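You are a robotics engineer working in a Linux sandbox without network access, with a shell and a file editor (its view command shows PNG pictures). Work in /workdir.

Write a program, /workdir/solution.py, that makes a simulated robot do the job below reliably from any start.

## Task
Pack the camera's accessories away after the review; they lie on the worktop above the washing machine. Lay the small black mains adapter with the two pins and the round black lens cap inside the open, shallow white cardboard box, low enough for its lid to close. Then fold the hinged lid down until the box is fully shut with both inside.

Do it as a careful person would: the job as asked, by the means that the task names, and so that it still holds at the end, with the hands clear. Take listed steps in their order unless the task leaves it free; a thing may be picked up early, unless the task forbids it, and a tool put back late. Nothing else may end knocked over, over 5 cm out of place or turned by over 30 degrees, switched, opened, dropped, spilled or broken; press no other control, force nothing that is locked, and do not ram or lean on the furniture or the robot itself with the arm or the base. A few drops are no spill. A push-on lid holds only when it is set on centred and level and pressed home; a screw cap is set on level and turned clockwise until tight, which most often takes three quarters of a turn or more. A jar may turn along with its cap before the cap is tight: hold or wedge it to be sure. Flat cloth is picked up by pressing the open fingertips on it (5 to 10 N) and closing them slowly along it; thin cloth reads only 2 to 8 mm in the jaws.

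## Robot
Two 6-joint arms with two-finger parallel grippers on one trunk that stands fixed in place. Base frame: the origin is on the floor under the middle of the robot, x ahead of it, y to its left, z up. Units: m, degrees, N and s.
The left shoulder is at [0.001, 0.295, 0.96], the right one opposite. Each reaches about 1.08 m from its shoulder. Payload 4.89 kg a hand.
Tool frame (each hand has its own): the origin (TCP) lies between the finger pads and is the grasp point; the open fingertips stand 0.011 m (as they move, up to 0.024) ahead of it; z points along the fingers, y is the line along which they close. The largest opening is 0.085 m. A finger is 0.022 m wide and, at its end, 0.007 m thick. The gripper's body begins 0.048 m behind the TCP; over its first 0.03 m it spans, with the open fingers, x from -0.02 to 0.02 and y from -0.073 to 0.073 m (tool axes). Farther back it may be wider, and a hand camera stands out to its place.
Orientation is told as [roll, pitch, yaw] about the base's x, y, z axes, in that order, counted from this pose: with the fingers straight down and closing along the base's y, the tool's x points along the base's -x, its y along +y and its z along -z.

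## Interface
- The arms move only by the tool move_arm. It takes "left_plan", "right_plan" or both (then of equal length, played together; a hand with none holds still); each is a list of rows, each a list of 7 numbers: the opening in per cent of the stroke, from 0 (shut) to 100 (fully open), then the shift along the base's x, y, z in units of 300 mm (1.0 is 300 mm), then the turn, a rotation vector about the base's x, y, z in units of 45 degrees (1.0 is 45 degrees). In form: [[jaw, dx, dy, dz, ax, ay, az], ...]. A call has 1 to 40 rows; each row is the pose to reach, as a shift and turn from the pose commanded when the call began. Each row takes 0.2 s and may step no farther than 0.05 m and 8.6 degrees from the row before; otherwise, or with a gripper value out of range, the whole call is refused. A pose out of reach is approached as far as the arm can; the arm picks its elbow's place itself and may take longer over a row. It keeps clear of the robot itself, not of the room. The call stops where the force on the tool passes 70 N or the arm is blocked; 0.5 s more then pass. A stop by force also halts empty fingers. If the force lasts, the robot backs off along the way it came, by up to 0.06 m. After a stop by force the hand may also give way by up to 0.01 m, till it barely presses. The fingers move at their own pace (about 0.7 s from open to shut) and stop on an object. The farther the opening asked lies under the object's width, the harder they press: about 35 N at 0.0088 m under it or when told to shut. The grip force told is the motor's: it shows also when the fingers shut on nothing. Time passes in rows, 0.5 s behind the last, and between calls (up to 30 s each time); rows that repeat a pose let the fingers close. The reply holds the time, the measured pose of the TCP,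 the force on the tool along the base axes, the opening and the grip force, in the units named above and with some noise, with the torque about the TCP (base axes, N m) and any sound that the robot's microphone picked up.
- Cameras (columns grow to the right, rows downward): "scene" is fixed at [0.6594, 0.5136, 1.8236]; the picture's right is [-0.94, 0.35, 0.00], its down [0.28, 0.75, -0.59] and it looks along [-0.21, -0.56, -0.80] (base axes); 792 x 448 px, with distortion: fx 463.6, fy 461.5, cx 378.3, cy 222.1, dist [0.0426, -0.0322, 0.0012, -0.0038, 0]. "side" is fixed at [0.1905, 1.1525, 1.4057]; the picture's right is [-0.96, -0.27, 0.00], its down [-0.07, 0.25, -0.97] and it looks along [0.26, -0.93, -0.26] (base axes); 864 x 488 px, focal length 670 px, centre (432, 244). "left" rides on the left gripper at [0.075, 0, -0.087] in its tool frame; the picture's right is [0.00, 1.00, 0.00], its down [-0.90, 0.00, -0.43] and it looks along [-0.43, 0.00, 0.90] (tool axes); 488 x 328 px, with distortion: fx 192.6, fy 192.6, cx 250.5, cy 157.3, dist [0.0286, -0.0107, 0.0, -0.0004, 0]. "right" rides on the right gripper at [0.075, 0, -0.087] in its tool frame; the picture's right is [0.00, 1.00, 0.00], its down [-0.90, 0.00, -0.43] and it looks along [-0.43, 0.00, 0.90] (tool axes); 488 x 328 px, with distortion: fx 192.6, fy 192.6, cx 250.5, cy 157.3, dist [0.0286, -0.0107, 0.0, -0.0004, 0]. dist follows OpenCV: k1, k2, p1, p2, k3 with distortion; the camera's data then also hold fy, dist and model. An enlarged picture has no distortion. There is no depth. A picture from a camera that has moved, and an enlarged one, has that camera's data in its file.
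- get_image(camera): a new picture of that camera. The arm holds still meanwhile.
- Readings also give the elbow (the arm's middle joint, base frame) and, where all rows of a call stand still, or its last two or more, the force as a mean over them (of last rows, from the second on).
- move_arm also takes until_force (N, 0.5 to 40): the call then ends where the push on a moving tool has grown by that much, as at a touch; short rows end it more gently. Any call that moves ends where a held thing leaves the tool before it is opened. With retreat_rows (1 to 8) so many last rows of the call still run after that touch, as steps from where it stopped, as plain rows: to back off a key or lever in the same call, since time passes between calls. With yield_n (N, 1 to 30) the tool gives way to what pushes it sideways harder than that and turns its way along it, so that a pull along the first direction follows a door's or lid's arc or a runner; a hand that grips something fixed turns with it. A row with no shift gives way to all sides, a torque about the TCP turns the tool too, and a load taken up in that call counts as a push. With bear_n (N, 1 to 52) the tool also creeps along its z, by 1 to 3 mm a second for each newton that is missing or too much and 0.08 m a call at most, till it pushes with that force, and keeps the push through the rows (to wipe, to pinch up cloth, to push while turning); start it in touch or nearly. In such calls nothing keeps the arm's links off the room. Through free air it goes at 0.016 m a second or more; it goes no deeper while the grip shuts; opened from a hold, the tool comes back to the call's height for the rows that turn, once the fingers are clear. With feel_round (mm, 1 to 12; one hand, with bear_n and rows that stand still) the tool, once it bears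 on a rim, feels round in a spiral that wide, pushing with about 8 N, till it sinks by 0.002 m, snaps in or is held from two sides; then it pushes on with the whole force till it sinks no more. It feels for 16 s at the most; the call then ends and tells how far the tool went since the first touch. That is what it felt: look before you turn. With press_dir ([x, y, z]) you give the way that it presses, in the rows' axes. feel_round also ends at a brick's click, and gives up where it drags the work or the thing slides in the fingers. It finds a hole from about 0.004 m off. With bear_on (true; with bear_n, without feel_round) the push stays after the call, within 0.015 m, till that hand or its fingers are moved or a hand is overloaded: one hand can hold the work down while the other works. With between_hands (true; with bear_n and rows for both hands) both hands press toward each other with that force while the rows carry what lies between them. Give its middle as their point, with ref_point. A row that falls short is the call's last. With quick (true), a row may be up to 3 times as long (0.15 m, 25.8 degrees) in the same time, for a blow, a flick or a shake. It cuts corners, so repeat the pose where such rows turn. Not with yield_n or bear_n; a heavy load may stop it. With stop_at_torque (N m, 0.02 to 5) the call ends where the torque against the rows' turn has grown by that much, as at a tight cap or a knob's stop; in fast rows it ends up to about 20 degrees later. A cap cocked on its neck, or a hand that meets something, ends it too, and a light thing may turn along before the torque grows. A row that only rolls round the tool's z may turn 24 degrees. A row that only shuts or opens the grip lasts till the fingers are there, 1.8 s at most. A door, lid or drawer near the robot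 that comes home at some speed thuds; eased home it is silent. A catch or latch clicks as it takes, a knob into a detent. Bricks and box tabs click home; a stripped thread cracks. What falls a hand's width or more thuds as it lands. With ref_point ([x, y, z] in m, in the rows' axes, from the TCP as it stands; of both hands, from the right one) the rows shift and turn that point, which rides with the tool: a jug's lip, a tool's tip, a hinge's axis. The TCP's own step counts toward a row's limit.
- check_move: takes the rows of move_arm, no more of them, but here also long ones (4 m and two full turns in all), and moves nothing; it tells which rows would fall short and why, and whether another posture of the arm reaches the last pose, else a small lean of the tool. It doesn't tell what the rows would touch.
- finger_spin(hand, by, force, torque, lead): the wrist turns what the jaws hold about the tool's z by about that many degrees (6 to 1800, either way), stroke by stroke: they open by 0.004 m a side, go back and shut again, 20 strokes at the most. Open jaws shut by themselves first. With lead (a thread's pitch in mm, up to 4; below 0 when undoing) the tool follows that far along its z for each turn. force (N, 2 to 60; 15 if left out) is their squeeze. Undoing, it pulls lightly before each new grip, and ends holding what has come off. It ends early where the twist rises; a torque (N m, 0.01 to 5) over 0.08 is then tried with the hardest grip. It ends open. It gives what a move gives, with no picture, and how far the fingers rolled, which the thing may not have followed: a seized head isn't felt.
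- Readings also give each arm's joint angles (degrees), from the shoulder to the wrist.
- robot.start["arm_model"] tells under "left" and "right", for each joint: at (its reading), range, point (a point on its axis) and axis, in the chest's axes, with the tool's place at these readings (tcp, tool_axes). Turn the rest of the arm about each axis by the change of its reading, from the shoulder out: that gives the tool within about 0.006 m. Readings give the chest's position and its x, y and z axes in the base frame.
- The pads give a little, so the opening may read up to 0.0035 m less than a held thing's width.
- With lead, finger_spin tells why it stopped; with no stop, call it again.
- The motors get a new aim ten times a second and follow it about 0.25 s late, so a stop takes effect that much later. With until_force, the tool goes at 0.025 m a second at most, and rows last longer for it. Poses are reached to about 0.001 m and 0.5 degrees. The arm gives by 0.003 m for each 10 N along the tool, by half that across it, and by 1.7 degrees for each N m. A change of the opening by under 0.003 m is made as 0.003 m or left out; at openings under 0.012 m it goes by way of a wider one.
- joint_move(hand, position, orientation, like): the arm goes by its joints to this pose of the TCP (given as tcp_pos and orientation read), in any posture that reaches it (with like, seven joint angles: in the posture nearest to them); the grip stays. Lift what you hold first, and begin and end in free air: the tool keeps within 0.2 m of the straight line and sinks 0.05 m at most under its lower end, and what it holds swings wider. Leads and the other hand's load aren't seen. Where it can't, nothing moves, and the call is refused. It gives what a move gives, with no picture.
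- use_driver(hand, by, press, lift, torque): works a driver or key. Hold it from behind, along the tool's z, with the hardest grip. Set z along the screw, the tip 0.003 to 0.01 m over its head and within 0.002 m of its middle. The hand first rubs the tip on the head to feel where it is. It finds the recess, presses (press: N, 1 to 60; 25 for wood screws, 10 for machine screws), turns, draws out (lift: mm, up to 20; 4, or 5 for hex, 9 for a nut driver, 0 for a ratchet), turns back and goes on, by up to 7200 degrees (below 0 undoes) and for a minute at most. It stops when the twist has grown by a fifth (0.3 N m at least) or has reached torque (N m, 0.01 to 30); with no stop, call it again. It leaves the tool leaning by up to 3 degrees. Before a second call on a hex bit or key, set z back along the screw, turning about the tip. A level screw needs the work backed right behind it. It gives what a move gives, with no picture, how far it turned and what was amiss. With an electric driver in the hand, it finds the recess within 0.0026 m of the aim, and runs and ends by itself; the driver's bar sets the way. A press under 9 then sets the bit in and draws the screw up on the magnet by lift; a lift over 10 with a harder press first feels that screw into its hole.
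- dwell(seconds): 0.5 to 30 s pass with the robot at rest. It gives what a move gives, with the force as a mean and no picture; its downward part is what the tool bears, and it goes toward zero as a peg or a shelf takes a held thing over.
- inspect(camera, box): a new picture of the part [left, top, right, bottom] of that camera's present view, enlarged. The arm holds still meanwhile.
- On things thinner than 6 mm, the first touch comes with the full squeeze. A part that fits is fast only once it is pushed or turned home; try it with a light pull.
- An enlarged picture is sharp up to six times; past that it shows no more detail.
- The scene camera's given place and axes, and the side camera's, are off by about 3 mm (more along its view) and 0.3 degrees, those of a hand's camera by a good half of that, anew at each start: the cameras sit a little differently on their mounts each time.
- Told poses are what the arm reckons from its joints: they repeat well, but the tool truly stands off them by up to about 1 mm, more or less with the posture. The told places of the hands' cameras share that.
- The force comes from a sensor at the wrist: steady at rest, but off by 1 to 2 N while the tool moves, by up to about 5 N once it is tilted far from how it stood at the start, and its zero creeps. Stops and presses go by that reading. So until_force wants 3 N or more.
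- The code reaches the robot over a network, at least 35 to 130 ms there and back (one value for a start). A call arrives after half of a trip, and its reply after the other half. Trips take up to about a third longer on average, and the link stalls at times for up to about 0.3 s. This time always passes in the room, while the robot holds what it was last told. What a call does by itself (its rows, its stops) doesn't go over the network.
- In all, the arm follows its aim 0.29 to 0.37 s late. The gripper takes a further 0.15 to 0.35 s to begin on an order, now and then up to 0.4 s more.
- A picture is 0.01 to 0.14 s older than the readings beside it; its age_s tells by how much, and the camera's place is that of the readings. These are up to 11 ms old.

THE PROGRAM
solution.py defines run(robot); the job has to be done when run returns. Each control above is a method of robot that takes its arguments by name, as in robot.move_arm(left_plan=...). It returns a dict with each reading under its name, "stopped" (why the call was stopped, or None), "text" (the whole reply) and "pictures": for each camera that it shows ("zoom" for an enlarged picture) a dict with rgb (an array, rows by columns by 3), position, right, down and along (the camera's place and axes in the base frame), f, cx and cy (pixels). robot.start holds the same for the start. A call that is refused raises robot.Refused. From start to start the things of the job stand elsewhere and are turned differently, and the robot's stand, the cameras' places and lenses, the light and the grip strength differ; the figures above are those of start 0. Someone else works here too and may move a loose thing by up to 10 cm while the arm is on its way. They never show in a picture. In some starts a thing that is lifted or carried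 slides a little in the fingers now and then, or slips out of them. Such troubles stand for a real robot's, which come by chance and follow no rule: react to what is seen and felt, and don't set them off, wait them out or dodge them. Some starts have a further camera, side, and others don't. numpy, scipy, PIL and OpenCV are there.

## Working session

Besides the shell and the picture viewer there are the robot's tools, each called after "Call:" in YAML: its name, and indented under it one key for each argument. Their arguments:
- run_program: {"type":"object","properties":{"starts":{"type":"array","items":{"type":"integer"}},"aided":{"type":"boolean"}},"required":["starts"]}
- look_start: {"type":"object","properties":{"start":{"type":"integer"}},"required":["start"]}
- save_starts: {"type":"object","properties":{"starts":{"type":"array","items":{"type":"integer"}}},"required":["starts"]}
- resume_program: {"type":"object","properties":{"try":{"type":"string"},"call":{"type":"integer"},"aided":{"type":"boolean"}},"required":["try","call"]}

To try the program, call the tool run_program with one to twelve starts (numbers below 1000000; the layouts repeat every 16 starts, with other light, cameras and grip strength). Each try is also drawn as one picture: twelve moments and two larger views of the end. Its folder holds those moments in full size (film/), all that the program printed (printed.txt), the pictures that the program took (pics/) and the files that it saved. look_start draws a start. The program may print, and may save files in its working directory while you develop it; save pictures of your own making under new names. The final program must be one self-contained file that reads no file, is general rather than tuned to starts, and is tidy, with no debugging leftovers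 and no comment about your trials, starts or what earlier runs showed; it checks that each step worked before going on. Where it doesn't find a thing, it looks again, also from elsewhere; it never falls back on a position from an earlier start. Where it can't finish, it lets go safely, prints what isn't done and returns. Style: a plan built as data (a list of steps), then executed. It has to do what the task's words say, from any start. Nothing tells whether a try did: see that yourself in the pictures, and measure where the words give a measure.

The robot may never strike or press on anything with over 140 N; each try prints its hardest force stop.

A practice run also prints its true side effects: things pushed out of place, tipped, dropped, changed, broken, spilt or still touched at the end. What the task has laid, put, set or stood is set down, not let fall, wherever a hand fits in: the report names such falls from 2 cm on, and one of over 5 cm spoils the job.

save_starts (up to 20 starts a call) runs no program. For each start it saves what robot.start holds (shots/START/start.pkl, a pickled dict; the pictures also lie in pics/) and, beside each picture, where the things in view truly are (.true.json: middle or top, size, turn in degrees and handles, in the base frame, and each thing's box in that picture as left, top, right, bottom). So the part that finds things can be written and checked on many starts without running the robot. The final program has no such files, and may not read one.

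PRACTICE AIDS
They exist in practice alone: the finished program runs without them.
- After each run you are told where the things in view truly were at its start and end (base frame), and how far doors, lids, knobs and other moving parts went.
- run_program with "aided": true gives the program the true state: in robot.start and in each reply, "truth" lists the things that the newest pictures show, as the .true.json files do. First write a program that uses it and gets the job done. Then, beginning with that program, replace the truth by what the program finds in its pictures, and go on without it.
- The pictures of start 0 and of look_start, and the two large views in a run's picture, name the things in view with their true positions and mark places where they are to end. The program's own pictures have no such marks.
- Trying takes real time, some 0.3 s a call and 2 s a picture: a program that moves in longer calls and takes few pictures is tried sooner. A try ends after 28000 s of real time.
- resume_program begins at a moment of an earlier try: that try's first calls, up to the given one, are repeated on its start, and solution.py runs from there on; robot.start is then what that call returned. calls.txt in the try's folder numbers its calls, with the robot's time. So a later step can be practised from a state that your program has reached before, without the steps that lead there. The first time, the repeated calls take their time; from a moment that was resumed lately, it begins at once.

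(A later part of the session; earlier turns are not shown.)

Call:
run_program:
  starts: [307,313,311]
  aided: true

```text
start 307: the program ran to its end; ended at 336 s after 187 calls; force stops 0; side effects: none; picture: runs/029_start307/film.png
truly, at the start (base frame, m): mains adapter middle [0.633, 0.147, 0.912], turned 1.0 degrees; camera box inside top [0.7, -0.16, 0.903], turned -90.0 degrees; lens cap middle [0.82, 0.21, 0.905], turned -90.0 degrees; camera box lid middle [0.8, -0.16, 1.026], turned to 98.0 degrees (shut 0.0, open 150.0); latte mug middle [0.671, 0.043, 0.964], turned 166.0 degrees
truly, at the end (base frame, m): mains adapter middle [0.737, -0.113, 0.916], turned 34.0 degrees; camera box inside top [0.7, -0.16, 0.903], turned -90.0 degrees; lens cap middle [0.689, -0.171, 0.908], turned -105.0 degrees; camera box lid middle [0.7, -0.16, 0.939], turned to -0.0 degrees (shut 0.0, open 150.0); tumbler middle [0.72, 0.275, 0.946], turned -90.0 degrees
truly, parts that move: camera box lid turns from 0 (shut) to 150 (open) degrees: 98 at the start, -0 to 98 on the way, -0 at the end; fryer timer dial turns from 0 (shut) to 300 (open) degrees: 0 at the start, 0 to 0 on the way, 0 at the end; left heat dial turns from 0 (shut) to 300 (open) degrees: 0 at the start, 0 to 0 on the way, 0 at the end; right heat dial turns from 0 (shut) to 300 (open) degrees: 0 at the start, 0 to 0 on the way, 0 at the end; left fryer drawer slides from 0 (shut) to 200 (open) mm: 0 at the start, 0 to 0 on the way, 0 at the end; right fryer drawer slides from 0 (shut) to 200 (open) mm: 0 at the start, 0 to 0 on the way, 0 at the end; program dial turns from 0 (shut) to 324 (open) degrees: 0 at the start, 0 to 0 on the way, 0 at the end; washer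 power button slides from 0 (shut) to 2 (open) mm: -0 at the start, -0 to -0 on the way, -0 at the end
Done.

start 313: the program ran to its end; ended at 406 s after 229 calls; force stops 0; side effects: none; picture: runs/029_start313/film.png
truly, at the start (base frame, m): mains adapter middle [0.56, 0.18, 0.912], turned -90.0 degrees; camera box inside top [0.6, -0.16, 0.903], turned -90.0 degrees; lens cap middle [0.72, 0.21, 0.905], turned -90.0 degrees; camera box lid middle [0.7, -0.16, 1.026], turned to 98.0 degrees (shut 0.0, open 150.0); latte mug middle [0.571, 0.043, 0.964], turned 166.0 degrees; tea mug middle [0.641, 0.098, 0.954], turned 167.0 degrees; tumbler middle [0.62, 0.275, 0.946], turned -90.0 degrees; left heat dial middle [0.812, 0.004, 1.192], turned to 0.0 degrees (shut 0.0, open 300.0); right heat dial middle [0.801, -0.212, 1.192], turned to 0.0 degrees (shut 0.0, open 300.0); guide leaflet middle [0.6, -0.105, 0.904], its own corners [[0.548, -0.073, 0.904], [0.552, -0.143, 0.904], [0.652, -0.137, 0.904], [0.648, -0.067, 0.904]], 100% lying open; fryer timer dial middle [0.806, -0.104, 1.192], turned to 0.0 degrees (shut 0.0, open 300.0); soap drawer middle [0.542, 0.204, 0.791], slid to 0.0 (shut 0.0, open 0.19); camera box middle [0.6, -0.16, 0.918], turned -90.0 degrees
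truly, at the end (base frame, m): mains adapter middle [0.591, -0.121, 0.916], turned -62.0 degrees; camera box inside top [0.6, -0.16, 0.903], turned -90.0 degrees; lens cap middle [0.595, -0.2, 0.908], turned -86.0 degrees; camera box lid middle [0.6, -0.16, 0.939], turned to -0.0 degrees (shut 0.0, open 150.0); tumbler middle [0.62, 0.275, 0.946], turned -90.0 degrees; right heat dial middle [0.801, -0.212, 1.192], turned to 0.0 degrees (shut 0.0, open 300.0); camera box middle [0.6, -0.16, 0.918], turned -90.0 degrees
truly, parts that move: camera box lid turns from 0 (shut) to 150 (open) degrees: 98 at the start, -0 to 98 on the way, -0 at the end; left heat dial turns from 0 (shut) to 300 (open) degrees: 0 at the start, 0 to 0 on the way, 0 at the end; right heat dial turns from 0 (shut) to 300 (open) degrees: 0 at the start, 0 to 0 on the way, 0 at the end; fryer timer dial turns from 0 (shut) to 300 (open) degrees: 0 at the start, 0 to 0 on the way, 0 at the end; soap drawer slides from 0 (shut) to 190 (open) mm: 0 at the start, 0 to 0 on the way, 0 at the end; left fryer drawer slides from 0 (shut) to 200 (open) mm: 0 at the start, 0 to 0 on the way, 0 at the end; right fryer drawer slides from 0 (shut) to 200 (open) mm: 0 at the start, 0 to 0 on the way, 0 at the end; small cabinet door turns from 0 (shut) to 100 (open) degrees: 0 at the start, 0 to 0 on the way, 0 at the end
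Trying to set the adapter in a clear place near the cap: the fingers did not close on the mains adapter.
Done.

start 311: the program ran to its end; ended at 386 s after 212 calls; force stops 0; side effects: none; picture: runs/029_start311/film.png
truly, at the start (base frame, m): mains adapter middle [0.569, 0.117, 0.912], turned -103.0 degrees; camera box inside top [0.65, -0.21, 0.903], turned -90.0 degrees; lens cap middle [0.77, 0.16, 0.905], turned -90.0 degrees; camera box lid middle [0.75, -0.211, 1.026], turned to 98.0 degrees (shut 0.0, open 150.0); latte mug middle [0.621, -0.007, 0.964], turned 166.0 degrees; camera box middle [0.65, -0.21, 0.918], turned -90.0 degrees; guide leaflet middle [0.65, -0.155, 0.904], its own corners [[0.598, -0.123, 0.904], [0.602, -0.193, 0.904], [0.702, -0.187, 0.904], [0.698, -0.118, 0.904]], 100% lying open; tea mug middle [0.691, 0.048, 0.954], turned 167.0 degrees; right heat dial middle [0.85, -0.262, 1.192], turned to 0.0 degrees (shut 0.0, open 300.0); tumbler middle [0.67, 0.225, 0.946], turned -90.0 degrees; fryer timer dial middle [0.856, -0.154, 1.192], turned to 0.0 degrees (shut 0.0, open 300.0)
truly, at the end (base frame, m): mains adapter middle [0.662, -0.163, 0.916], turned -54.0 degrees; camera box inside top [0.65, -0.21, 0.903], turned -90.0 degrees; lens cap middle [0.638, -0.224, 0.908], turned -117.0 degrees; camera box lid middle [0.65, -0.21, 0.939], turned to -0.0 degrees (shut 0.0, open 150.0); right heat dial middle [0.85, -0.262, 1.192], turned to 0.0 degrees (shut 0.0, open 300.0); tumbler middle [0.67, 0.225, 0.946], turned -90.0 degrees; camera box middle [0.65, -0.21, 0.918], turned -90.0 degrees
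truly, parts that move: camera box lid turns from 0 (shut) to 150 (open) degrees: 98 at the start, -0 to 98 on the way, -0 at the end; right heat dial turns from 0 (shut) to 300 (open) degrees: 0 at the start, 0 to 0 on the way, 0 at the end; fryer timer dial turns from 0 (shut) to 300 (open) degrees: 0 at the start, 0 to 0 on the way, 0 at the end; left heat dial turns from 0 (shut) to 300 (open) degrees: 0 at the start, 0 to 0 on the way, 0 at the end; left fryer drawer slides from 0 (shut) to 200 (open) mm: 0 at the start, 0 to 0 on the way, 0 at the end; right fryer drawer slides from 0 (shut) to 200 (open) mm: 0 at the start, 0 to 0 on the way, 0 at the end; washer power button slides from 0 (shut) to 2 (open) mm: -0 at the start, -0 to -0 on the way, -0 at the end; tap spout turns from 0 (shut) to 60 (open) degrees: 0 at the start, 0 to 0 on the way, 0 at the end
Trying to set the adapter in a clear place near the cap: the fingers did not close on the mains adapter.
Done.
```

```bash
cd /workdir; for s in 307 313; do echo == $s; grep -v '^[0-9]*   [lr] ' runs/029_start$s/log.txt | cut -c1-150; done
```

```text
== 307
65 BOX (0.7011 -0.1610 -0 L0.000 c1.71) 98.25 [0.7, -0.16, 0.918] -90.0 98.0
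65 SEE lens cap 36 (0.8230 0.2090 0 L0.000 c1.72) err +3.0 -1.0 yaw +0 L0.000 tilt 0
65 SEE mains adapter 36 (0.6248 0.1454 2 L0.000 c1.56) err +0.8 -1.5 yaw +1 L0.000 tilt 0
100 SEE lens cap 3 (0.8235 0.2103 0 L0.000 c2.65) err +3.5 +0.3 yaw +0 L0.000 tilt 0
107 SEE mains adapter 3 (0.6251 0.1472 2 L0.000 c2.08) err +1.1 +0.4 yaw +1 L0.000 tilt 0
107 CARRY mains adapter lean 10 yaw 2>-13 cost 3.1 toll 0.2 clear 20 top 0.964 (0.9131 0.2112 -13 L0.000 c0.00)
124 EARLY 0.3
140 EARLY 0.6
149 SEE mains adapter 3 (0.9143 0.2117 349 L0.000 c1.73) err +1.0 +0.6 yaw +2 L0.000 tilt 0
156 SEE lens cap 3 (0.8233 0.2101 0 L0.000 c2.77) err +3.3 +0.1 yaw +0 L0.000 tilt 0
156 CARRY lens cap lean 10 yaw 15>0 cost 1.9 toll 0.4 clear 18 top 0.960 (0.9143 0.2117 349 L0.024 c1.73)
170 EARLY 0.7
181 EARLY 1.3
189 SEE lens cap 3 (0.9156 0.2123 0 L0.024 c2.83) err +3.6 +0.3 yaw +0 L0.024 tilt 0
198 BOX (0.7015 -0.1613 0 L0.000 c1.90) 97.75 [0.7, -0.16, 0.918] -90.0 98.0
198 CARRY lens cap lean 10 yaw -15>-15 cost 6.7 toll 0.8 clear 20 top 1.077 (0.6916 -0.1717 -15 L0.003 c0.00)
218 EARLY 0.8
233 EARLY 0.4
248 BOX (0.7019 -0.1609 -0 L0.000 c1.92) 97.25 [0.7, -0.16, 0.918] -90.0 97.9
248 SEE lens cap 3 (0.6906 -0.1720 0 L0.003 c1.92) err +1.6 -1.0 yaw +0 L0.004 tilt 0
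258 SEE mains adapter 3 (0.9146 0.2114 349 L0.000 c1.78) err +1.4 +0.4 yaw +2 L0.000 tilt 0
258 CARRY mains adapter lean 10 yaw -11>34 cost 9.0 toll 0.1 clear 18 top 1.096 (0.7306 -0.1166 34 L0.003 c0.00)
272 EARLY 0.7
287 EARLY 1.4
302 BOX (0.7016 -0.1612 0 L0.000 c1.95) 97.25 [0.7, -0.16, 0.918] -90.0 97.9
302 SEE lens cap 3 (0.6903 -0.1723 0 L0.003 c1.92) err +1.3 -1.3 yaw +0 L0.004 tilt 0
302 SEE mains adapter 3 (0.7302 -0.1193 214 L0.003 c1.68) err +0.7 -1.3 yaw -180 L0.004 tilt 0
331 EARLY -1.3
== 313
60 BOX (0.5984 -0.1603 0 L0.000 c1.68) 98.25 [0.6, -0.16, 0.918] -90.0 98.0
60 SEE lens cap 36 (0.7196 0.2076 0 L0.000 c1.98) err -0.4 -2.4 yaw +0 L0.000 tilt 0
60 SEE mains adapter 36 (0.5588 0.1881 270 L0.000 c1.76) err -1.2 -0.9 yaw +0 L0.000 tilt 0
95 SEE lens cap 3 (0.7202 0.2089 0 L0.000 c2.51) err +0.2 -1.1 yaw +0 L0.000 tilt 0
101 SEE mains adapter 3 (0.5583 0.1883 272 L0.000 c1.90) err -1.7 -0.7 yaw +2 L0.000 tilt 0
101 CARRY mains adapter lean 0 yaw -88>-133 cost 2.2 toll 0.3 clear 20 top 0.963 (0.8063 0.2283 -133 L0.000 c0.00)
118 EARLY -0.7
132 SEE lens cap 3 (0.7200 0.2087 0 L0.000 c2.61) err +0.0 -1.3 yaw +0 L0.000 tilt 0
137 SEE mains adapter 3 (0.5534 0.1729 253 L0.000 c0.52) err -12.8 +42.9 yaw -16 L0.000 tilt 0
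143 SEE mains adapter 3 (0.5646 0.1294 270 L0.000 c1.91) err -1.6 -0.6 yaw +1 L0.000 tilt 0
143 DRAG mains adapter lean 10 yaw -30.0 (0.5646 0.1294 270 L0.000 c1.91) (0.5640 0.1600 270 L0.000 c0.00)
159 EARLY -1.1
168 SEE mains adapter 3 (0.5628 0.1581 270 L0.000 c1.84) err -1.4 -1.9 yaw +1 L0.000 tilt 0
175 SEE lens cap 3 (0.7205 0.2085 0 L0.000 c2.54) err +0.5 -1.5 yaw +0 L0.000 tilt 0
175 CARRY mains adapter lean 0 yaw -90>-75 cost 3.1 toll 0.4 clear 20 top 0.963 (0.8028 0.1661 -75 L0.000 c0.00)
190 EARLY -0.7
203 EARLY 4.1
214 SEE mains adapter 3 (0.8015 0.1663 285 L0.000 c1.72) err -1.2 -1.4 yaw -0 L0.000 tilt 0
220 SEE lens cap 3 (0.7203 0.2083 0 L0.000 c2.61) err +0.3 -1.7 yaw +0 L0.000 tilt 0
220 CARRY lens cap lean 0 yaw -75>-75 cost 1.5 toll 0.1 clear 16 top 0.959 (0.8015 0.1663 285 L0.024 c1.72)
238 EARLY -0.3
250 EARLY 0.2
260 SEE lens cap 3 (0.8021 0.1661 0 L0.024 c2.25) err +0.1 -1.9 yaw +0 L0.024 tilt 0
268 BOX (0.5988 -0.1599 0 L0.000 c1.99) 98.0 [0.6, -0.16, 0.918] -90.0 98.0
268 CARRY lens cap lean 10 yaw -90>-90 cost 7.0 toll 1.3 clear 17 top 1.077 (0.5941 -0.2019 -90 L0.003 c0.00)
287 EARLY -0.6
303 EARLY -0.9
316 BOX (0.5992 -0.1602 0 L0.000 c2.03) 98.0 [0.6, -0.16, 0.918] -90.0 97.9
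316 SEE lens cap 3 (0.5931 -0.2007 0 L0.003 c2.03) err -1.9 -0.7 yaw +0 L0.004 tilt 0
326 SEE mains adapter 3 (0.8025 0.1680 283 L0.000 c1.71) err -0.2 +0.3 yaw -2 L0.000 tilt 0
326 CARRY mains adapter lean 0 yaw -77>-62 cost 4.7 toll 0.2 clear 20 top 1.095 (0.5865 -0.1120 -62 L0.003 c0.00)
347 EARLY -0.5
358 EARLY 13.5
372 BOX (0.5989 -0.1605 0 L0.000 c2.01) 98.0 [0.6, -0.16, 0.918] -90.0 97.8
372 SEE lens cap 3 (0.5935 -0.2010 0 L0.003 c2.03) err -1.5 -1.0 yaw +0 L0.004 tilt 0
372 SEE mains adapter 3 (0.5854 -0.1117 118 L0.003 c1.71) err -1.4 +1.3 yaw -180 L0.004 tilt 0
401 EARLY -1.2
```

Call:
run_program:
  starts: [327,332,333,334,335,336,337,338,339,340,341,342]
  aided: false

```text
start 327: the program ran to its end; ended at 346 s after 187 calls; force stops 0; side effects: none; picture: runs/030_start327/film.png
truly, at the start (base frame, m): mains adapter middle [0.569, 0.117, 0.912], turned -103.0 degrees; camera box inside top [0.65, -0.21, 0.903], turned -90.0 degrees; lens cap middle [0.77, 0.16, 0.905], turned -90.0 degrees; camera box lid middle [0.75, -0.211, 1.026], turned to 98.0 degrees (shut 0.0, open 150.0); latte mug middle [0.621, -0.007, 0.964], turned 166.0 degrees; camera box middle [0.65, -0.21, 0.918], turned -90.0 degrees; guide leaflet middle [0.65, -0.155, 0.904], its own corners [[0.598, -0.123, 0.904], [0.602, -0.193, 0.904], [0.702, -0.187, 0.904], [0.698, -0.118, 0.904]], 100% lying open; right heat dial middle [0.85, -0.262, 1.192], turned to 0.0 degrees (shut 0.0, open 300.0)
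truly, at the end (base frame, m): mains adapter middle [0.639, -0.16, 0.916], turned 47.0 degrees; camera box inside top [0.65, -0.21, 0.903], turned -90.0 degrees; lens cap middle [0.648, -0.248, 0.908], turned -74.0 degrees; camera box lid middle [0.65, -0.21, 0.939], turned to -0.0 degrees (shut 0.0, open 150.0); right heat dial middle [0.85, -0.262, 1.192], turned to 0.0 degrees (shut 0.0, open 300.0); tumbler middle [0.67, 0.225, 0.946], turned -90.0 degrees; camera box middle [0.65, -0.21, 0.918], turned -90.0 degrees
truly, parts that move: camera box lid turns from 0 (shut) to 150 (open) degrees: 98 at the start, -0 to 98 on the way, -0 at the end; right heat dial turns from 0 (shut) to 300 (open) degrees: 0 at the start, 0 to 0 on the way, 0 at the end; left heat dial turns from 0 (shut) to 300 (open) degrees: 0 at the start, 0 to 0 on the way, 0 at the end; fryer timer dial turns from 0 (shut) to 300 (open) degrees: 0 at the start, 0 to 0 on the way, 0 at the end; left fryer drawer slides from 0 (shut) to 200 (open) mm: 0 at the start, 0 to 0 on the way, 0 at the end; right fryer drawer slides from 0 (shut) to 200 (open) mm: 0 at the start, 0 to 0 on the way, 0 at the end; washer power button slides from 0 (shut) to 2 (open) mm: -0 at the start, -0 to -0 on the way, -0 at the end; tap spout turns from 0 (shut) to 60 (open) degrees: 0 at the start, 0 to 0 on the way, 0 at the end
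Done.

start 332: the program ran to its end; ended at 349 s after 187 calls; force stops 0; side effects: none; picture: runs/030_start332/film.png
truly, at the start (base frame, m): mains adapter middle [0.581, 0.197, 0.912], turned -109.0 degrees; camera box inside top [0.65, -0.16, 0.903], turned -90.0 degrees; lens cap middle [0.77, 0.21, 0.905], turned -90.0 degrees; camera box lid middle [0.75, -0.161, 1.026], turned to 98.0 degrees (shut 0.0, open 150.0); camera box middle [0.65, -0.16, 0.918], turned -90.0 degrees; latte mug middle [0.621, 0.043, 0.964], turned 166.0 degrees; guide leaflet middle [0.65, -0.105, 0.904], its own corners [[0.598, -0.073, 0.904], [0.602, -0.143, 0.904], [0.702, -0.137, 0.904], [0.698, -0.068, 0.904]], 100% lying open; right heat dial middle [0.85, -0.212, 1.192], turned to 0.0 degrees (shut 0.0, open 300.0); fryer timer dial middle [0.856, -0.104, 1.192], turned to 0.0 degrees (shut 0.0, open 300.0)
truly, at the end (base frame, m): mains adapter middle [0.623, -0.112, 0.916], turned -124.0 degrees; camera box inside top [0.65, -0.16, 0.903], turned -90.0 degrees; lens cap middle [0.643, -0.182, 0.908], turned -72.0 degrees; camera box lid middle [0.65, -0.16, 0.939], turned to -0.0 degrees (shut 0.0, open 150.0); tumbler middle [0.67, 0.275, 0.946], turned -90.0 degrees; right heat dial middle [0.85, -0.212, 1.192], turned to 0.0 degrees (shut 0.0, open 300.0)
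truly, parts that move: camera box lid turns from 0 (shut) to 150 (open) degrees: 98 at the start, -0 to 98 on the way, -0 at the end; right heat dial turns from 0 (shut) to 300 (open) degrees: 0 at the start, 0 to 0 on the way, 0 at the end; fryer timer dial turns from 0 (shut) to 300 (open) degrees: 0 at the start, 0 to 0 on the way, 0 at the end; left heat dial turns from 0 (shut) to 300 (open) degrees: 0 at the start, 0 to 0 on the way, 0 at the end; left fryer drawer slides from 0 (shut) to 200 (open) mm: 0 at the start, 0 to 0 on the way, 0 at the end; right fryer drawer slides from 0 (shut) to 200 (open) mm: 0 at the start, 0 to 0 on the way, 0 at the end; program dial turns from 0 (shut) to 324 (open) degrees: 0 at the start, 0 to 0 on the way, 0 at the end; tap spout turns from 0 (shut) to 60 (open) degrees: 0 at the start, 0 to 0 on the way, 0 at the end
Done.

start 333: the program ran to its end; ended at 291 s after 164 calls; force stops 0; side effects: none; picture: runs/030_start333/film.png
truly, at the start (base frame, m): mains adapter middle [0.779, 0.313, 0.912], turned 157.0 degrees; camera box inside top [0.65, -0.16, 0.903], turned -90.0 degrees; lens cap middle [0.77, 0.21, 0.905], turned -90.0 degrees; camera box lid middle [0.75, -0.161, 1.026], turned to 98.0 degrees (shut 0.0, open 150.0); right heat dial middle [0.85, -0.212, 1.192], turned to 0.0 degrees (shut 0.0, open 300.0); camera box middle [0.65, -0.16, 0.918], turned -90.0 degrees; fryer timer dial middle [0.856, -0.104, 1.192], turned to 0.0 degrees (shut 0.0, open 300.0); guide leaflet middle [0.65, -0.105, 0.904], its own corners [[0.598, -0.073, 0.904], [0.602, -0.143, 0.904], [0.702, -0.137, 0.904], [0.698, -0.068, 0.904]], 100% lying open; latte mug middle [0.621, 0.043,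 0.964], turned 166.0 degrees; left heat dial middle [0.862, 0.004, 1.192], turned to 0.0 degrees (shut 0.0, open 300.0); right fryer drawer middle [0.868, -0.221, 0.996], slid to 0.0 (shut 0.0, open 0.2)
truly, at the end (base frame, m): mains adapter middle [0.673, -0.114, 0.916], turned 55.0 degrees; camera box inside top [0.65, -0.16, 0.903], turned -90.0 degrees; lens cap middle [0.636, -0.176, 0.908], turned -93.0 degrees; camera box lid middle [0.65, -0.16, 0.939], turned to -0.0 degrees (shut 0.0, open 150.0); tumbler middle [0.67, 0.275, 0.946], turned -90.0 degrees; right heat dial middle [0.85, -0.212, 1.192], turned to 0.0 degrees (shut 0.0, open 300.0)
truly, parts that move: camera box lid turns from 0 (shut) to 150 (open) degrees: 98 at the start, -0 to 98 on the way, -0 at the end; right heat dial turns from 0 (shut) to 300 (open) degrees: 0 at the start, 0 to 0 on the way, 0 at the end; fryer timer dial turns from 0 (shut) to 300 (open) degrees: 0 at the start, 0 to 0 on the way, 0 at the end; left heat dial turns from 0 (shut) to 300 (open) degrees: 0 at the start, 0 to 0 on the way, 0 at the end; right fryer drawer slides from 0 (shut) to 200 (open) mm: 0 at the start, 0 to 0 on the way, 0 at the end; left fryer drawer slides from 0 (shut) to 200 (open) mm: 0 at the start, 0 to 0 on the way, 0 at the end; program dial turns from 0 (shut) to 324 (open) degrees: 0 at the start, 0 to 0 on the way, 0 at the end; tap spout turns from 0 (shut) to 60 (open) degrees: 0 at the start, 0 to 0 on the way, 0 at the end
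Done.

start 334: the program ran to its end; ended at 347 s after 187 calls; force stops 0; side effects: none; picture: runs/030_start334/film.png
truly, at the start (base frame, m): mains adapter middle [0.577, 0.152, 0.912], turned 129.0 degrees; camera box inside top [0.65, -0.16, 0.903], turned -90.0 degrees; lens cap middle [0.77, 0.21, 0.905], turned -90.0 degrees; camera box lid middle [0.75, -0.16, 1.026], turned to 98.0 degrees (shut 0.0, open 150.0); latte mug middle [0.621, 0.043, 0.964], turned 166.0 degrees; tea mug middle [0.691, 0.098, 0.954], turned 167.0 degrees; tumbler middle [0.67, 0.275, 0.946], turned -90.0 degrees; left heat dial middle [0.862, 0.004, 1.192], turned to 0.0 degrees (shut 0.0, open 300.0); guide leaflet middle [0.65, -0.105, 0.904], its own corners [[0.598, -0.073, 0.904], [0.602, -0.143, 0.904], [0.702, -0.137, 0.904], [0.698, -0.067, 0.904]], 100% lying open
truly, at the end (base frame, m): mains adapter middle [0.632, -0.116, 0.916], turned 115.0 degrees; camera box inside top [0.65, -0.16, 0.903], turned -90.0 degrees; lens cap middle [0.654, -0.195, 0.908], turned -74.0 degrees; camera box lid middle [0.65, -0.16, 0.939], turned to -0.0 degrees (shut 0.0, open 150.0); tumbler middle [0.67, 0.275, 0.946], turned -90.0 degrees; right heat dial middle [0.851, -0.212, 1.192], turned to 0.0 degrees (shut 0.0, open 300.0)
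truly, parts that move: camera box lid turns from 0 (shut) to 150 (open) degrees: 98 at the start, -0 to 98 on the way, -0 at the end; left heat dial turns from 0 (shut) to 300 (open) degrees: 0 at the start, 0 to 0 on the way, 0 at the end; fryer timer dial turns from 0 (shut) to 300 (open) degrees: 0 at the start, 0 to 0 on the way, 0 at the end; right heat dial turns from 0 (shut) to 300 (open) degrees: 0 at the start, 0 to 0 on the way, 0 at the end; left fryer drawer slides from 0 (shut) to 200 (open) mm: 0 at the start, 0 to 0 on the way, 0 at the end; right fryer drawer slides from 0 (shut) to 200 (open) mm: 0 at the start, 0 to 0 on the way, 0 at the end; program dial turns from 0 (shut) to 324 (open) degrees: 0 at the start, 0 to 0 on the way, 0 at the end; tap spout turns from 0 (shut) to 60 (open) degrees: 0 at the start, 0 to 0 on the way, 0 at the end
Done.

start 335: the program ran to its end; ended at 331 s after 187 calls; force stops 0; side effects: none; picture: runs/030_start335/film.png
truly, at the start (base frame, m): mains adapter middle [0.649, 0.192, 0.912], turned 6.0 degrees; camera box inside top [0.7, -0.16, 0.903], turned -90.0 degrees; lens cap middle [0.82, 0.21, 0.905], turned -90.0 degrees; camera box lid middle [0.8, -0.16, 1.026], turned to 98.0 degrees (shut 0.0, open 150.0)
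truly, at the end (base frame, m): mains adapter middle [0.708, -0.102, 0.916], turned 67.0 degrees; camera box inside top [0.7, -0.16, 0.903], turned -90.0 degrees; lens cap middle [0.688, -0.176, 0.908], turned -129.0 degrees; camera box lid middle [0.7, -0.16, 0.939], turned to -0.0 degrees (shut 0.0, open 150.0); tumbler middle [0.72, 0.275, 0.946], turned -90.0 degrees
truly, parts that move: camera box lid turns from 0 (shut) to 150 (open) degrees: 98 at the start, -0 to 98 on the way, -0 at the end; fryer timer dial turns from 0 (shut) to 300 (open) degrees: 0 at the start, 0 to 0 on the way, 0 at the end; left heat dial turns from 0 (shut) to 300 (open) degrees: 0 at the start, 0 to 0 on the way, 0 at the end; right heat dial turns from 0 (shut) to 300 (open) degrees: 0 at the start, 0 to 0 on the way, 0 at the end; left fryer drawer slides from 0 (shut) to 200 (open) mm: 0 at the start, 0 to 0 on the way, 0 at the end; right fryer drawer slides from 0 (shut) to 200 (open) mm: 0 at the start, 0 to 0 on the way, 0 at the end; program dial turns from 0 (shut) to 324 (open) degrees: 0 at the start, 0 to 0 on the way, 0 at the end; tap spout turns from 0 (shut) to 60 (open) degrees: 0 at the start, 0 to 0 on the way, 0 at the end
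Done.

start 336: the program ran to its end; ended at 401 s after 212 calls; force stops 0; side effects: none; picture: runs/030_start336/film.png
truly, at the start (base frame, m): mains adapter middle [0.518, 0.28, 0.912], turned 84.0 degrees; camera box inside top [0.6, -0.21, 0.903], turned -90.0 degrees; lens cap middle [0.72, 0.16, 0.905], turned -90.0 degrees; camera box lid middle [0.7, -0.211, 1.026], turned to 98.0 degrees (shut 0.0, open 150.0); right heat dial middle [0.8, -0.262, 1.192], turned to 0.0 degrees (shut 0.0, open 300.0); fryer timer dial middle [0.806, -0.154, 1.192], turned to 0.0 degrees (shut 0.0, open 300.0); camera box middle [0.6, -0.21, 0.918], turned -90.0 degrees; guide leaflet middle [0.6, -0.155, 0.904], its own corners [[0.548, -0.123, 0.904], [0.552, -0.193, 0.904], [0.652, -0.187, 0.904], [0.648, -0.118, 0.904]], 100% lying open; latte mug middle [0.571, -0.007, 0.964], turned 166.0 degrees; left heat dial middle [0.812, -0.046, 1.192], turned to 0.0 degrees (shut 0.0, open 300.0); right fryer drawer middle [0.818, -0.271, 0.996], slid to 0.0 (shut 0.0, open 0.2)
truly, at the end (base frame, m): mains adapter middle [0.583, -0.158, 0.916], turned 88.0 degrees; camera box inside top [0.6, -0.21, 0.903], turned -90.0 degrees; lens cap middle [0.599, -0.238, 0.908], turned -89.0 degrees; camera box lid middle [0.6, -0.21, 0.939], turned to -0.0 degrees (shut 0.0, open 150.0); right heat dial middle [0.8, -0.262, 1.192], turned to 0.0 degrees (shut 0.0, open 300.0); tumbler middle [0.62, 0.225, 0.946], turned -90.0 degrees; camera box middle [0.6, -0.21, 0.918], turned -90.0 degrees; fryer timer dial middle [0.806, -0.154, 1.192], turned to 0.0 degrees (shut 0.0, open 300.0); right fryer drawer middle [0.818, -0.271, 0.996], slid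 to 0.0 (shut 0.0, open 0.2); guide leaflet middle [0.6, -0.155, 0.904], its own corners [[0.548, -0.123, 0.904], [0.552, -0.193, 0.904], [0.652, -0.187, 0.904], [0.648, -0.118, 0.904]], 100% lying open
truly, parts that move: camera box lid turns from 0 (shut) to 150 (open) degrees: 98 at the start, -0 to 98 on the way, -0 at the end; right heat dial turns from 0 (shut) to 300 (open) degrees: 0 at the start, 0 to 0 on the way, 0 at the end; fryer timer dial turns from 0 (shut) to 300 (open) degrees: 0 at the start, 0 to 0 on the way, 0 at the end; left heat dial turns from 0 (shut) to 300 (open) degrees: 0 at the start, 0 to 0 on the way, 0 at the end; right fryer drawer slides from 0 (shut) to 200 (open) mm: 0 at the start, 0 to 0 on the way, 0 at the end; left fryer drawer slides from 0 (shut) to 200 (open) mm: 0 at the start, 0 to 0 on the way, 0 at the end; small cabinet door turns from 0 (shut) to 100 (open) degrees: 0 at the start, 0 to 0 on the way, 0 at the end; tap spout turns from 0 (shut) to 60 (open) degrees: 0 at the start, 0 to 0 on the way, 0 at the end
Trying to set the adapter in a clear place near the cap: the fingers did not close on the mains adapter.
Done.

start 337: the program ran to its end; ended at 341 s after 189 calls; force stops 0; side effects: none; picture: runs/030_start337/film.png
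truly, at the start (base frame, m): mains adapter middle [0.76, 0.367, 0.912], turned -38.0 degrees; camera box inside top [0.65, -0.11, 0.903], turned -90.0 degrees; lens cap middle [0.77, 0.26, 0.905], turned -90.0 degrees; camera box lid middle [0.75, -0.11, 1.026], turned to 98.0 degrees (shut 0.0, open 150.0); latte mug middle [0.621, 0.093, 0.964], turned 166.0 degrees; tea mug middle [0.691, 0.148, 0.954], turned 167.0 degrees; tumbler middle [0.67, 0.325, 0.946], turned -90.0 degrees; left heat dial middle [0.862, 0.054, 1.192], turned to 0.0 degrees (shut 0.0, open 300.0)
truly, at the end (base frame, m): mains adapter middle [0.614, -0.069, 0.916], turned -126.0 degrees; camera box inside top [0.65, -0.11, 0.903], turned -90.0 degrees; lens cap middle [0.643, -0.132, 0.908], turned -89.0 degrees; camera box lid middle [0.65, -0.11, 0.939], turned to -0.0 degrees (shut 0.0, open 150.0); tumbler middle [0.67, 0.325, 0.946], turned -90.0 degrees
truly, parts that move: camera box lid turns from 0 (shut) to 150 (open) degrees: 98 at the start, -0 to 98 on the way, -0 at the end; left heat dial turns from 0 (shut) to 300 (open) degrees: 0 at the start, 0 to 0 on the way, 0 at the end; fryer timer dial turns from 0 (shut) to 300 (open) degrees: 0 at the start, 0 to 0 on the way, 0 at the end; right heat dial turns from 0 (shut) to 300 (open) degrees: 0 at the start, 0 to 0 on the way, 0 at the end; left fryer drawer slides from 0 (shut) to 200 (open) mm: 0 at the start, 0 to 0 on the way, 0 at the end; right fryer drawer slides from 0 (shut) to 200 (open) mm: 0 at the start, 0 to 0 on the way, 0 at the end; program dial turns from 0 (shut) to 324 (open) degrees: 0 at the start, 0 to 0 on the way, 0 at the end; tap spout turns from 0 (shut) to 60 (open) degrees: 0 at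 the start, 0 to 0 on the way, 0 at the end
Trying to set the adapter in a clear place near the cap: the fingers did not close on the mains adapter.
Done.

start 338: the program ran to its end; ended at 339 s after 187 calls; force stops 0; side effects: none; picture: runs/030_start338/film.png
truly, at the start (base frame, m): mains adapter middle [0.523, 0.208, 0.912], turned -67.0 degrees; camera box inside top [0.6, -0.16, 0.903], turned -90.0 degrees; lens cap middle [0.72, 0.21, 0.905], turned -90.0 degrees; camera box lid middle [0.7, -0.16, 1.026], turned to 98.0 degrees (shut 0.0, open 150.0); latte mug middle [0.571, 0.043, 0.964], turned 166.0 degrees; tea mug middle [0.641, 0.098, 0.954], turned 167.0 degrees
truly, at the end (base frame, m): mains adapter middle [0.594, -0.113, 0.916], turned -84.0 degrees; camera box inside top [0.6, -0.16, 0.903], turned -90.0 degrees; lens cap middle [0.586, -0.189, 0.908], turned -73.0 degrees; camera box lid middle [0.6, -0.16, 0.939], turned to -0.0 degrees (shut 0.0, open 150.0); tumbler middle [0.62, 0.275, 0.946], turned -90.0 degrees; right heat dial middle [0.801, -0.212, 1.192], turned to 0.0 degrees (shut 0.0, open 300.0); camera box middle [0.6, -0.16, 0.918], turned -90.0 degrees
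truly, parts that move: camera box lid turns from 0 (shut) to 150 (open) degrees: 98 at the start, -0 to 98 on the way, -0 at the end; fryer timer dial turns from 0 (shut) to 300 (open) degrees: 0 at the start, 0 to 0 on the way, 0 at the end; left heat dial turns from 0 (shut) to 300 (open) degrees: 0 at the start, 0 to 0 on the way, 0 at the end; right heat dial turns from 0 (shut) to 300 (open) degrees: 0 at the start, 0 to 0 on the way, 0 at the end; left fryer drawer slides from 0 (shut) to 200 (open) mm: 0 at the start, 0 to 0 on the way, 0 at the end; right fryer drawer slides from 0 (shut) to 200 (open) mm: 0 at the start, 0 to 0 on the way, 0 at the end; small cabinet door turns from 0 (shut) to 100 (open) degrees: 0 at the start, 0 to 0 on the way, 0 at the end; tap spout turns from 0 (shut) to 60 (open) degrees: 0 at the start, 0 to 0 on the way, 0 at the end
Done.

start 339: the program ran to its end; ended at 336 s after 187 calls; force stops 0; side effects: none; picture: runs/030_start339/film.png
truly, at the start (base frame, m): mains adapter middle [0.633, 0.147, 0.912], turned 1.0 degrees; camera box inside top [0.7, -0.16, 0.903], turned -90.0 degrees; lens cap middle [0.82, 0.21, 0.905], turned -90.0 degrees; camera box lid middle [0.8, -0.16, 1.026], turned to 98.0 degrees (shut 0.0, open 150.0); latte mug middle [0.671, 0.043, 0.964], turned 166.0 degrees; tea mug middle [0.741, 0.098, 0.954], turned 167.0 degrees; tumbler middle [0.72, 0.275, 0.946], turned -90.0 degrees
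truly, at the end (base frame, m): mains adapter middle [0.719, -0.103, 0.916], turned 47.0 degrees; camera box inside top [0.7, -0.16, 0.903], turned -90.0 degrees; lens cap middle [0.695, -0.182, 0.908], turned -72.0 degrees; camera box lid middle [0.7, -0.16, 0.939], turned to -0.0 degrees (shut 0.0, open 150.0); tumbler middle [0.72, 0.275, 0.946], turned -90.0 degrees
truly, parts that move: camera box lid turns from 0 (shut) to 150 (open) degrees: 98 at the start, -0 to 98 on the way, -0 at the end; fryer timer dial turns from 0 (shut) to 300 (open) degrees: 0 at the start, 0 to 0 on the way, 0 at the end; left heat dial turns from 0 (shut) to 300 (open) degrees: 0 at the start, 0 to 0 on the way, 0 at the end; right heat dial turns from 0 (shut) to 300 (open) degrees: 0 at the start, 0 to 0 on the way, 0 at the end; left fryer drawer slides from 0 (shut) to 200 (open) mm: 0 at the start, 0 to 0 on the way, 0 at the end; right fryer drawer slides from 0 (shut) to 200 (open) mm: 0 at the start, 0 to 0 on the way, 0 at the end; program dial turns from 0 (shut) to 324 (open) degrees: 0 at the start, 0 to 0 on the way, 0 at the end; washer power button slides from 0 (shut) to 2 (open) mm: -0 at the start, -0 to -0 on the way, -0 at the end
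Done.

start 340: the program ran to its end; ended at 374 s after 207 calls; force stops 0; side effects: none; picture: runs/030_start340/film.png
truly, at the start (base frame, m): mains adapter middle [0.524, 0.186, 0.912], turned 88.0 degrees; camera box inside top [0.6, -0.21, 0.903], turned -90.0 degrees; lens cap middle [0.72, 0.16, 0.905], turned -90.0 degrees; camera box lid middle [0.7, -0.211, 1.026], turned to 98.0 degrees (shut 0.0, open 150.0); latte mug middle [0.571, -0.007, 0.964], turned 166.0 degrees; tea mug middle [0.641, 0.048, 0.954], turned 167.0 degrees; tumbler middle [0.62, 0.225, 0.946], turned -90.0 degrees; guide leaflet middle [0.6, -0.155, 0.904], its own corners [[0.548, -0.123, 0.904], [0.552, -0.193, 0.904], [0.652, -0.187, 0.904], [0.648, -0.118, 0.904]], 100% lying open; left heat dial middle [0.812, -0.046, 1.192], turned to 0.0 degrees (shut 0.0, open 300.0)
truly, at the end (base frame, m): mains adapter middle [0.605, -0.158, 0.916], turned 84.0 degrees; camera box inside top [0.6, -0.21, 0.903], turned -90.0 degrees; lens cap middle [0.588, -0.233, 0.908], turned -90.0 degrees; camera box lid middle [0.6, -0.21, 0.939], turned to -0.0 degrees (shut 0.0, open 150.0); right heat dial middle [0.8, -0.262, 1.192], turned to 0.0 degrees (shut 0.0, open 300.0); tumbler middle [0.62, 0.225, 0.946], turned -90.0 degrees; camera box middle [0.6, -0.21, 0.918], turned -90.0 degrees; fryer timer dial middle [0.806, -0.154, 1.192], turned to 0.0 degrees (shut 0.0, open 300.0); right fryer drawer middle [0.818, -0.271, 0.996], slid to 0.0 (shut 0.0, open 0.2); guide leaflet middle [0.6, -0.155, 0.904], its own corners [[0.548, -0.123, 0.904], [0.552, -0.193, 0.904], [0.652, -0.188, 0.904], [0.648, -0.118, 0.904]], 100% lying open
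truly, parts that move: camera box lid turns from 0 (shut) to 150 (open) degrees: 98 at the start, -0 to 98 on the way, -0 at the end; left heat dial turns from 0 (shut) to 300 (open) degrees: 0 at the start, 0 to 0 on the way, 0 at the end; fryer timer dial turns from 0 (shut) to 300 (open) degrees: 0 at the start, 0 to 0 on the way, 0 at the end; right heat dial turns from 0 (shut) to 300 (open) degrees: 0 at the start, 0 to 0 on the way, 0 at the end; left fryer drawer slides from 0 (shut) to 200 (open) mm: 0 at the start, 0 to 0 on the way, 0 at the end; right fryer drawer slides from 0 (shut) to 200 (open) mm: 0 at the start, 0 to 0 on the way, 0 at the end; small cabinet door turns from 0 (shut) to 100 (open) degrees: 0 at the start, 0 to 0 on the way, 0 at the end; tap spout turns from 0 (shut) to 60 (open) degrees: 0 at the start, 0 to 0 on the way, 0 at the end
Trying to rest the cap on the adapter for a deep grip: the lens cap did not come up with the fingers.
Done.

start 341: the program ran to its end; ended at 405 s after 226 calls; force stops 0; side effects: none; picture: runs/030_start341/film.png
truly, at the start (base frame, m): mains adapter middle [0.579, 0.138, 0.912], turned 172.0 degrees; camera box inside top [0.6, -0.21, 0.903], turned -90.0 degrees; lens cap middle [0.72, 0.16, 0.905], turned -90.0 degrees; camera box lid middle [0.7, -0.211, 1.026], turned to 98.0 degrees (shut 0.0, open 150.0); latte mug middle [0.571, -0.007, 0.964], turned 166.0 degrees; tumbler middle [0.62, 0.225, 0.946], turned -90.0 degrees; tea mug middle [0.641, 0.048, 0.954], turned 167.0 degrees
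truly, at the end (base frame, m): mains adapter middle [0.625, -0.157, 0.916], turned 53.0 degrees; camera box inside top [0.6, -0.21, 0.903], turned -90.0 degrees; lens cap middle [0.59, -0.219, 0.909], turned -105.0 degrees; camera box lid middle [0.6, -0.21, 0.939], turned to -0.0 degrees (shut 0.0, open 150.0); right heat dial middle [0.8, -0.262, 1.192], turned to 0.0 degrees (shut 0.0, open 300.0); tumbler middle [0.62, 0.225, 0.946], turned -90.0 degrees; camera box middle [0.6, -0.21, 0.918], turned -90.0 degrees; fryer timer dial middle [0.806, -0.154, 1.192], turned to 0.0 degrees (shut 0.0, open 300.0); right fryer drawer middle [0.818, -0.271, 0.996], slid to 0.0 (shut 0.0, open 0.2); guide leaflet middle [0.599, -0.155, 0.904], its own corners [[0.547, -0.123, 0.904], [0.552, -0.193, 0.904], [0.652, -0.186, 0.904], [0.647, -0.116, 0.904]], 100% lying open
truly, parts that move: camera box lid turns from 0 (shut) to 150 (open) degrees: 98 at the start, -0 to 98 on the way, -0 at the end; left heat dial turns from 0 (shut) to 300 (open) degrees: 0 at the start, 0 to 0 on the way, 0 at the end; fryer timer dial turns from 0 (shut) to 300 (open) degrees: 0 at the start, 0 to 0 on the way, 0 at the end; right heat dial turns from 0 (shut) to 300 (open) degrees: 0 at the start, 0 to 0 on the way, 0 at the end; left fryer drawer slides from 0 (shut) to 200 (open) mm: 0 at the start, 0 to 0 on the way, 0 at the end; right fryer drawer slides from 0 (shut) to 200 (open) mm: 0 at the start, 0 to 0 on the way, 0 at the end; small cabinet door turns from 0 (shut) to 100 (open) degrees: 0 at the start, 0 to 0 on the way, 0 at the end; tap spout turns from 0 (shut) to 60 (open) degrees: 0 at the start, 0 to 0 on the way, 0 at the end
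Trying to set the adapter in a clear place near the cap: the fingers did not come down on the mains adapter.
Done.

start 342: the program ran to its end; ended at 348 s after 189 calls; force stops 0; side effects: none; picture: runs/030_start342/film.png
truly, at the start (base frame, m): mains adapter middle [0.781, 0.335, 0.912], turned -174.0 degrees; camera box inside top [0.65, -0.11, 0.903], turned -90.0 degrees; lens cap middle [0.77, 0.26, 0.905], turned -90.0 degrees; camera box lid middle [0.75, -0.11, 1.026], turned to 98.0 degrees (shut 0.0, open 150.0); latte mug middle [0.621, 0.093, 0.964], turned 166.0 degrees; tumbler middle [0.67, 0.325, 0.946], turned -90.0 degrees
truly, at the end (base frame, m): mains adapter middle [0.618, -0.056, 0.916], turned -113.0 degrees; camera box inside top [0.65, -0.11, 0.903], turned -90.0 degrees; lens cap middle [0.643, -0.121, 0.908], turned -99.0 degrees; camera box lid middle [0.65, -0.11, 0.939], turned to -0.0 degrees (shut 0.0, open 150.0); tumbler middle [0.67, 0.325, 0.946], turned -90.0 degrees
truly, parts that move: camera box lid turns from 0 (shut) to 150 (open) degrees: 98 at the start, -0 to 98 on the way, -0 at the end; fryer timer dial turns from 0 (shut) to 300 (open) degrees: 0 at the start, 0 to 0 on the way, 0 at the end; right heat dial turns from 0 (shut) to 300 (open) degrees: 0 at the start, 0 to 0 on the way, 0 at the end; left heat dial turns from 0 (shut) to 300 (open) degrees: 0 at the start, 0 to 0 on the way, 0 at the end; left fryer drawer slides from 0 (shut) to 200 (open) mm: 0 at the start, 0 to 0 on the way, 0 at the end; right fryer drawer slides from 0 (shut) to 200 (open) mm: 0 at the start, 0 to 0 on the way, 0 at the end; program dial turns from 0 (shut) to 324 (open) degrees: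 0 at the start, 0 to 0 on the way, 0 at the end; tap spout turns from 0 (shut) to 60 (open) degrees: 0 at the start, 0 to 0 on the way, 0 at the end
Trying to set the adapter in a clear place near the cap: the fingers did not close on the mains adapter.
Done.
```

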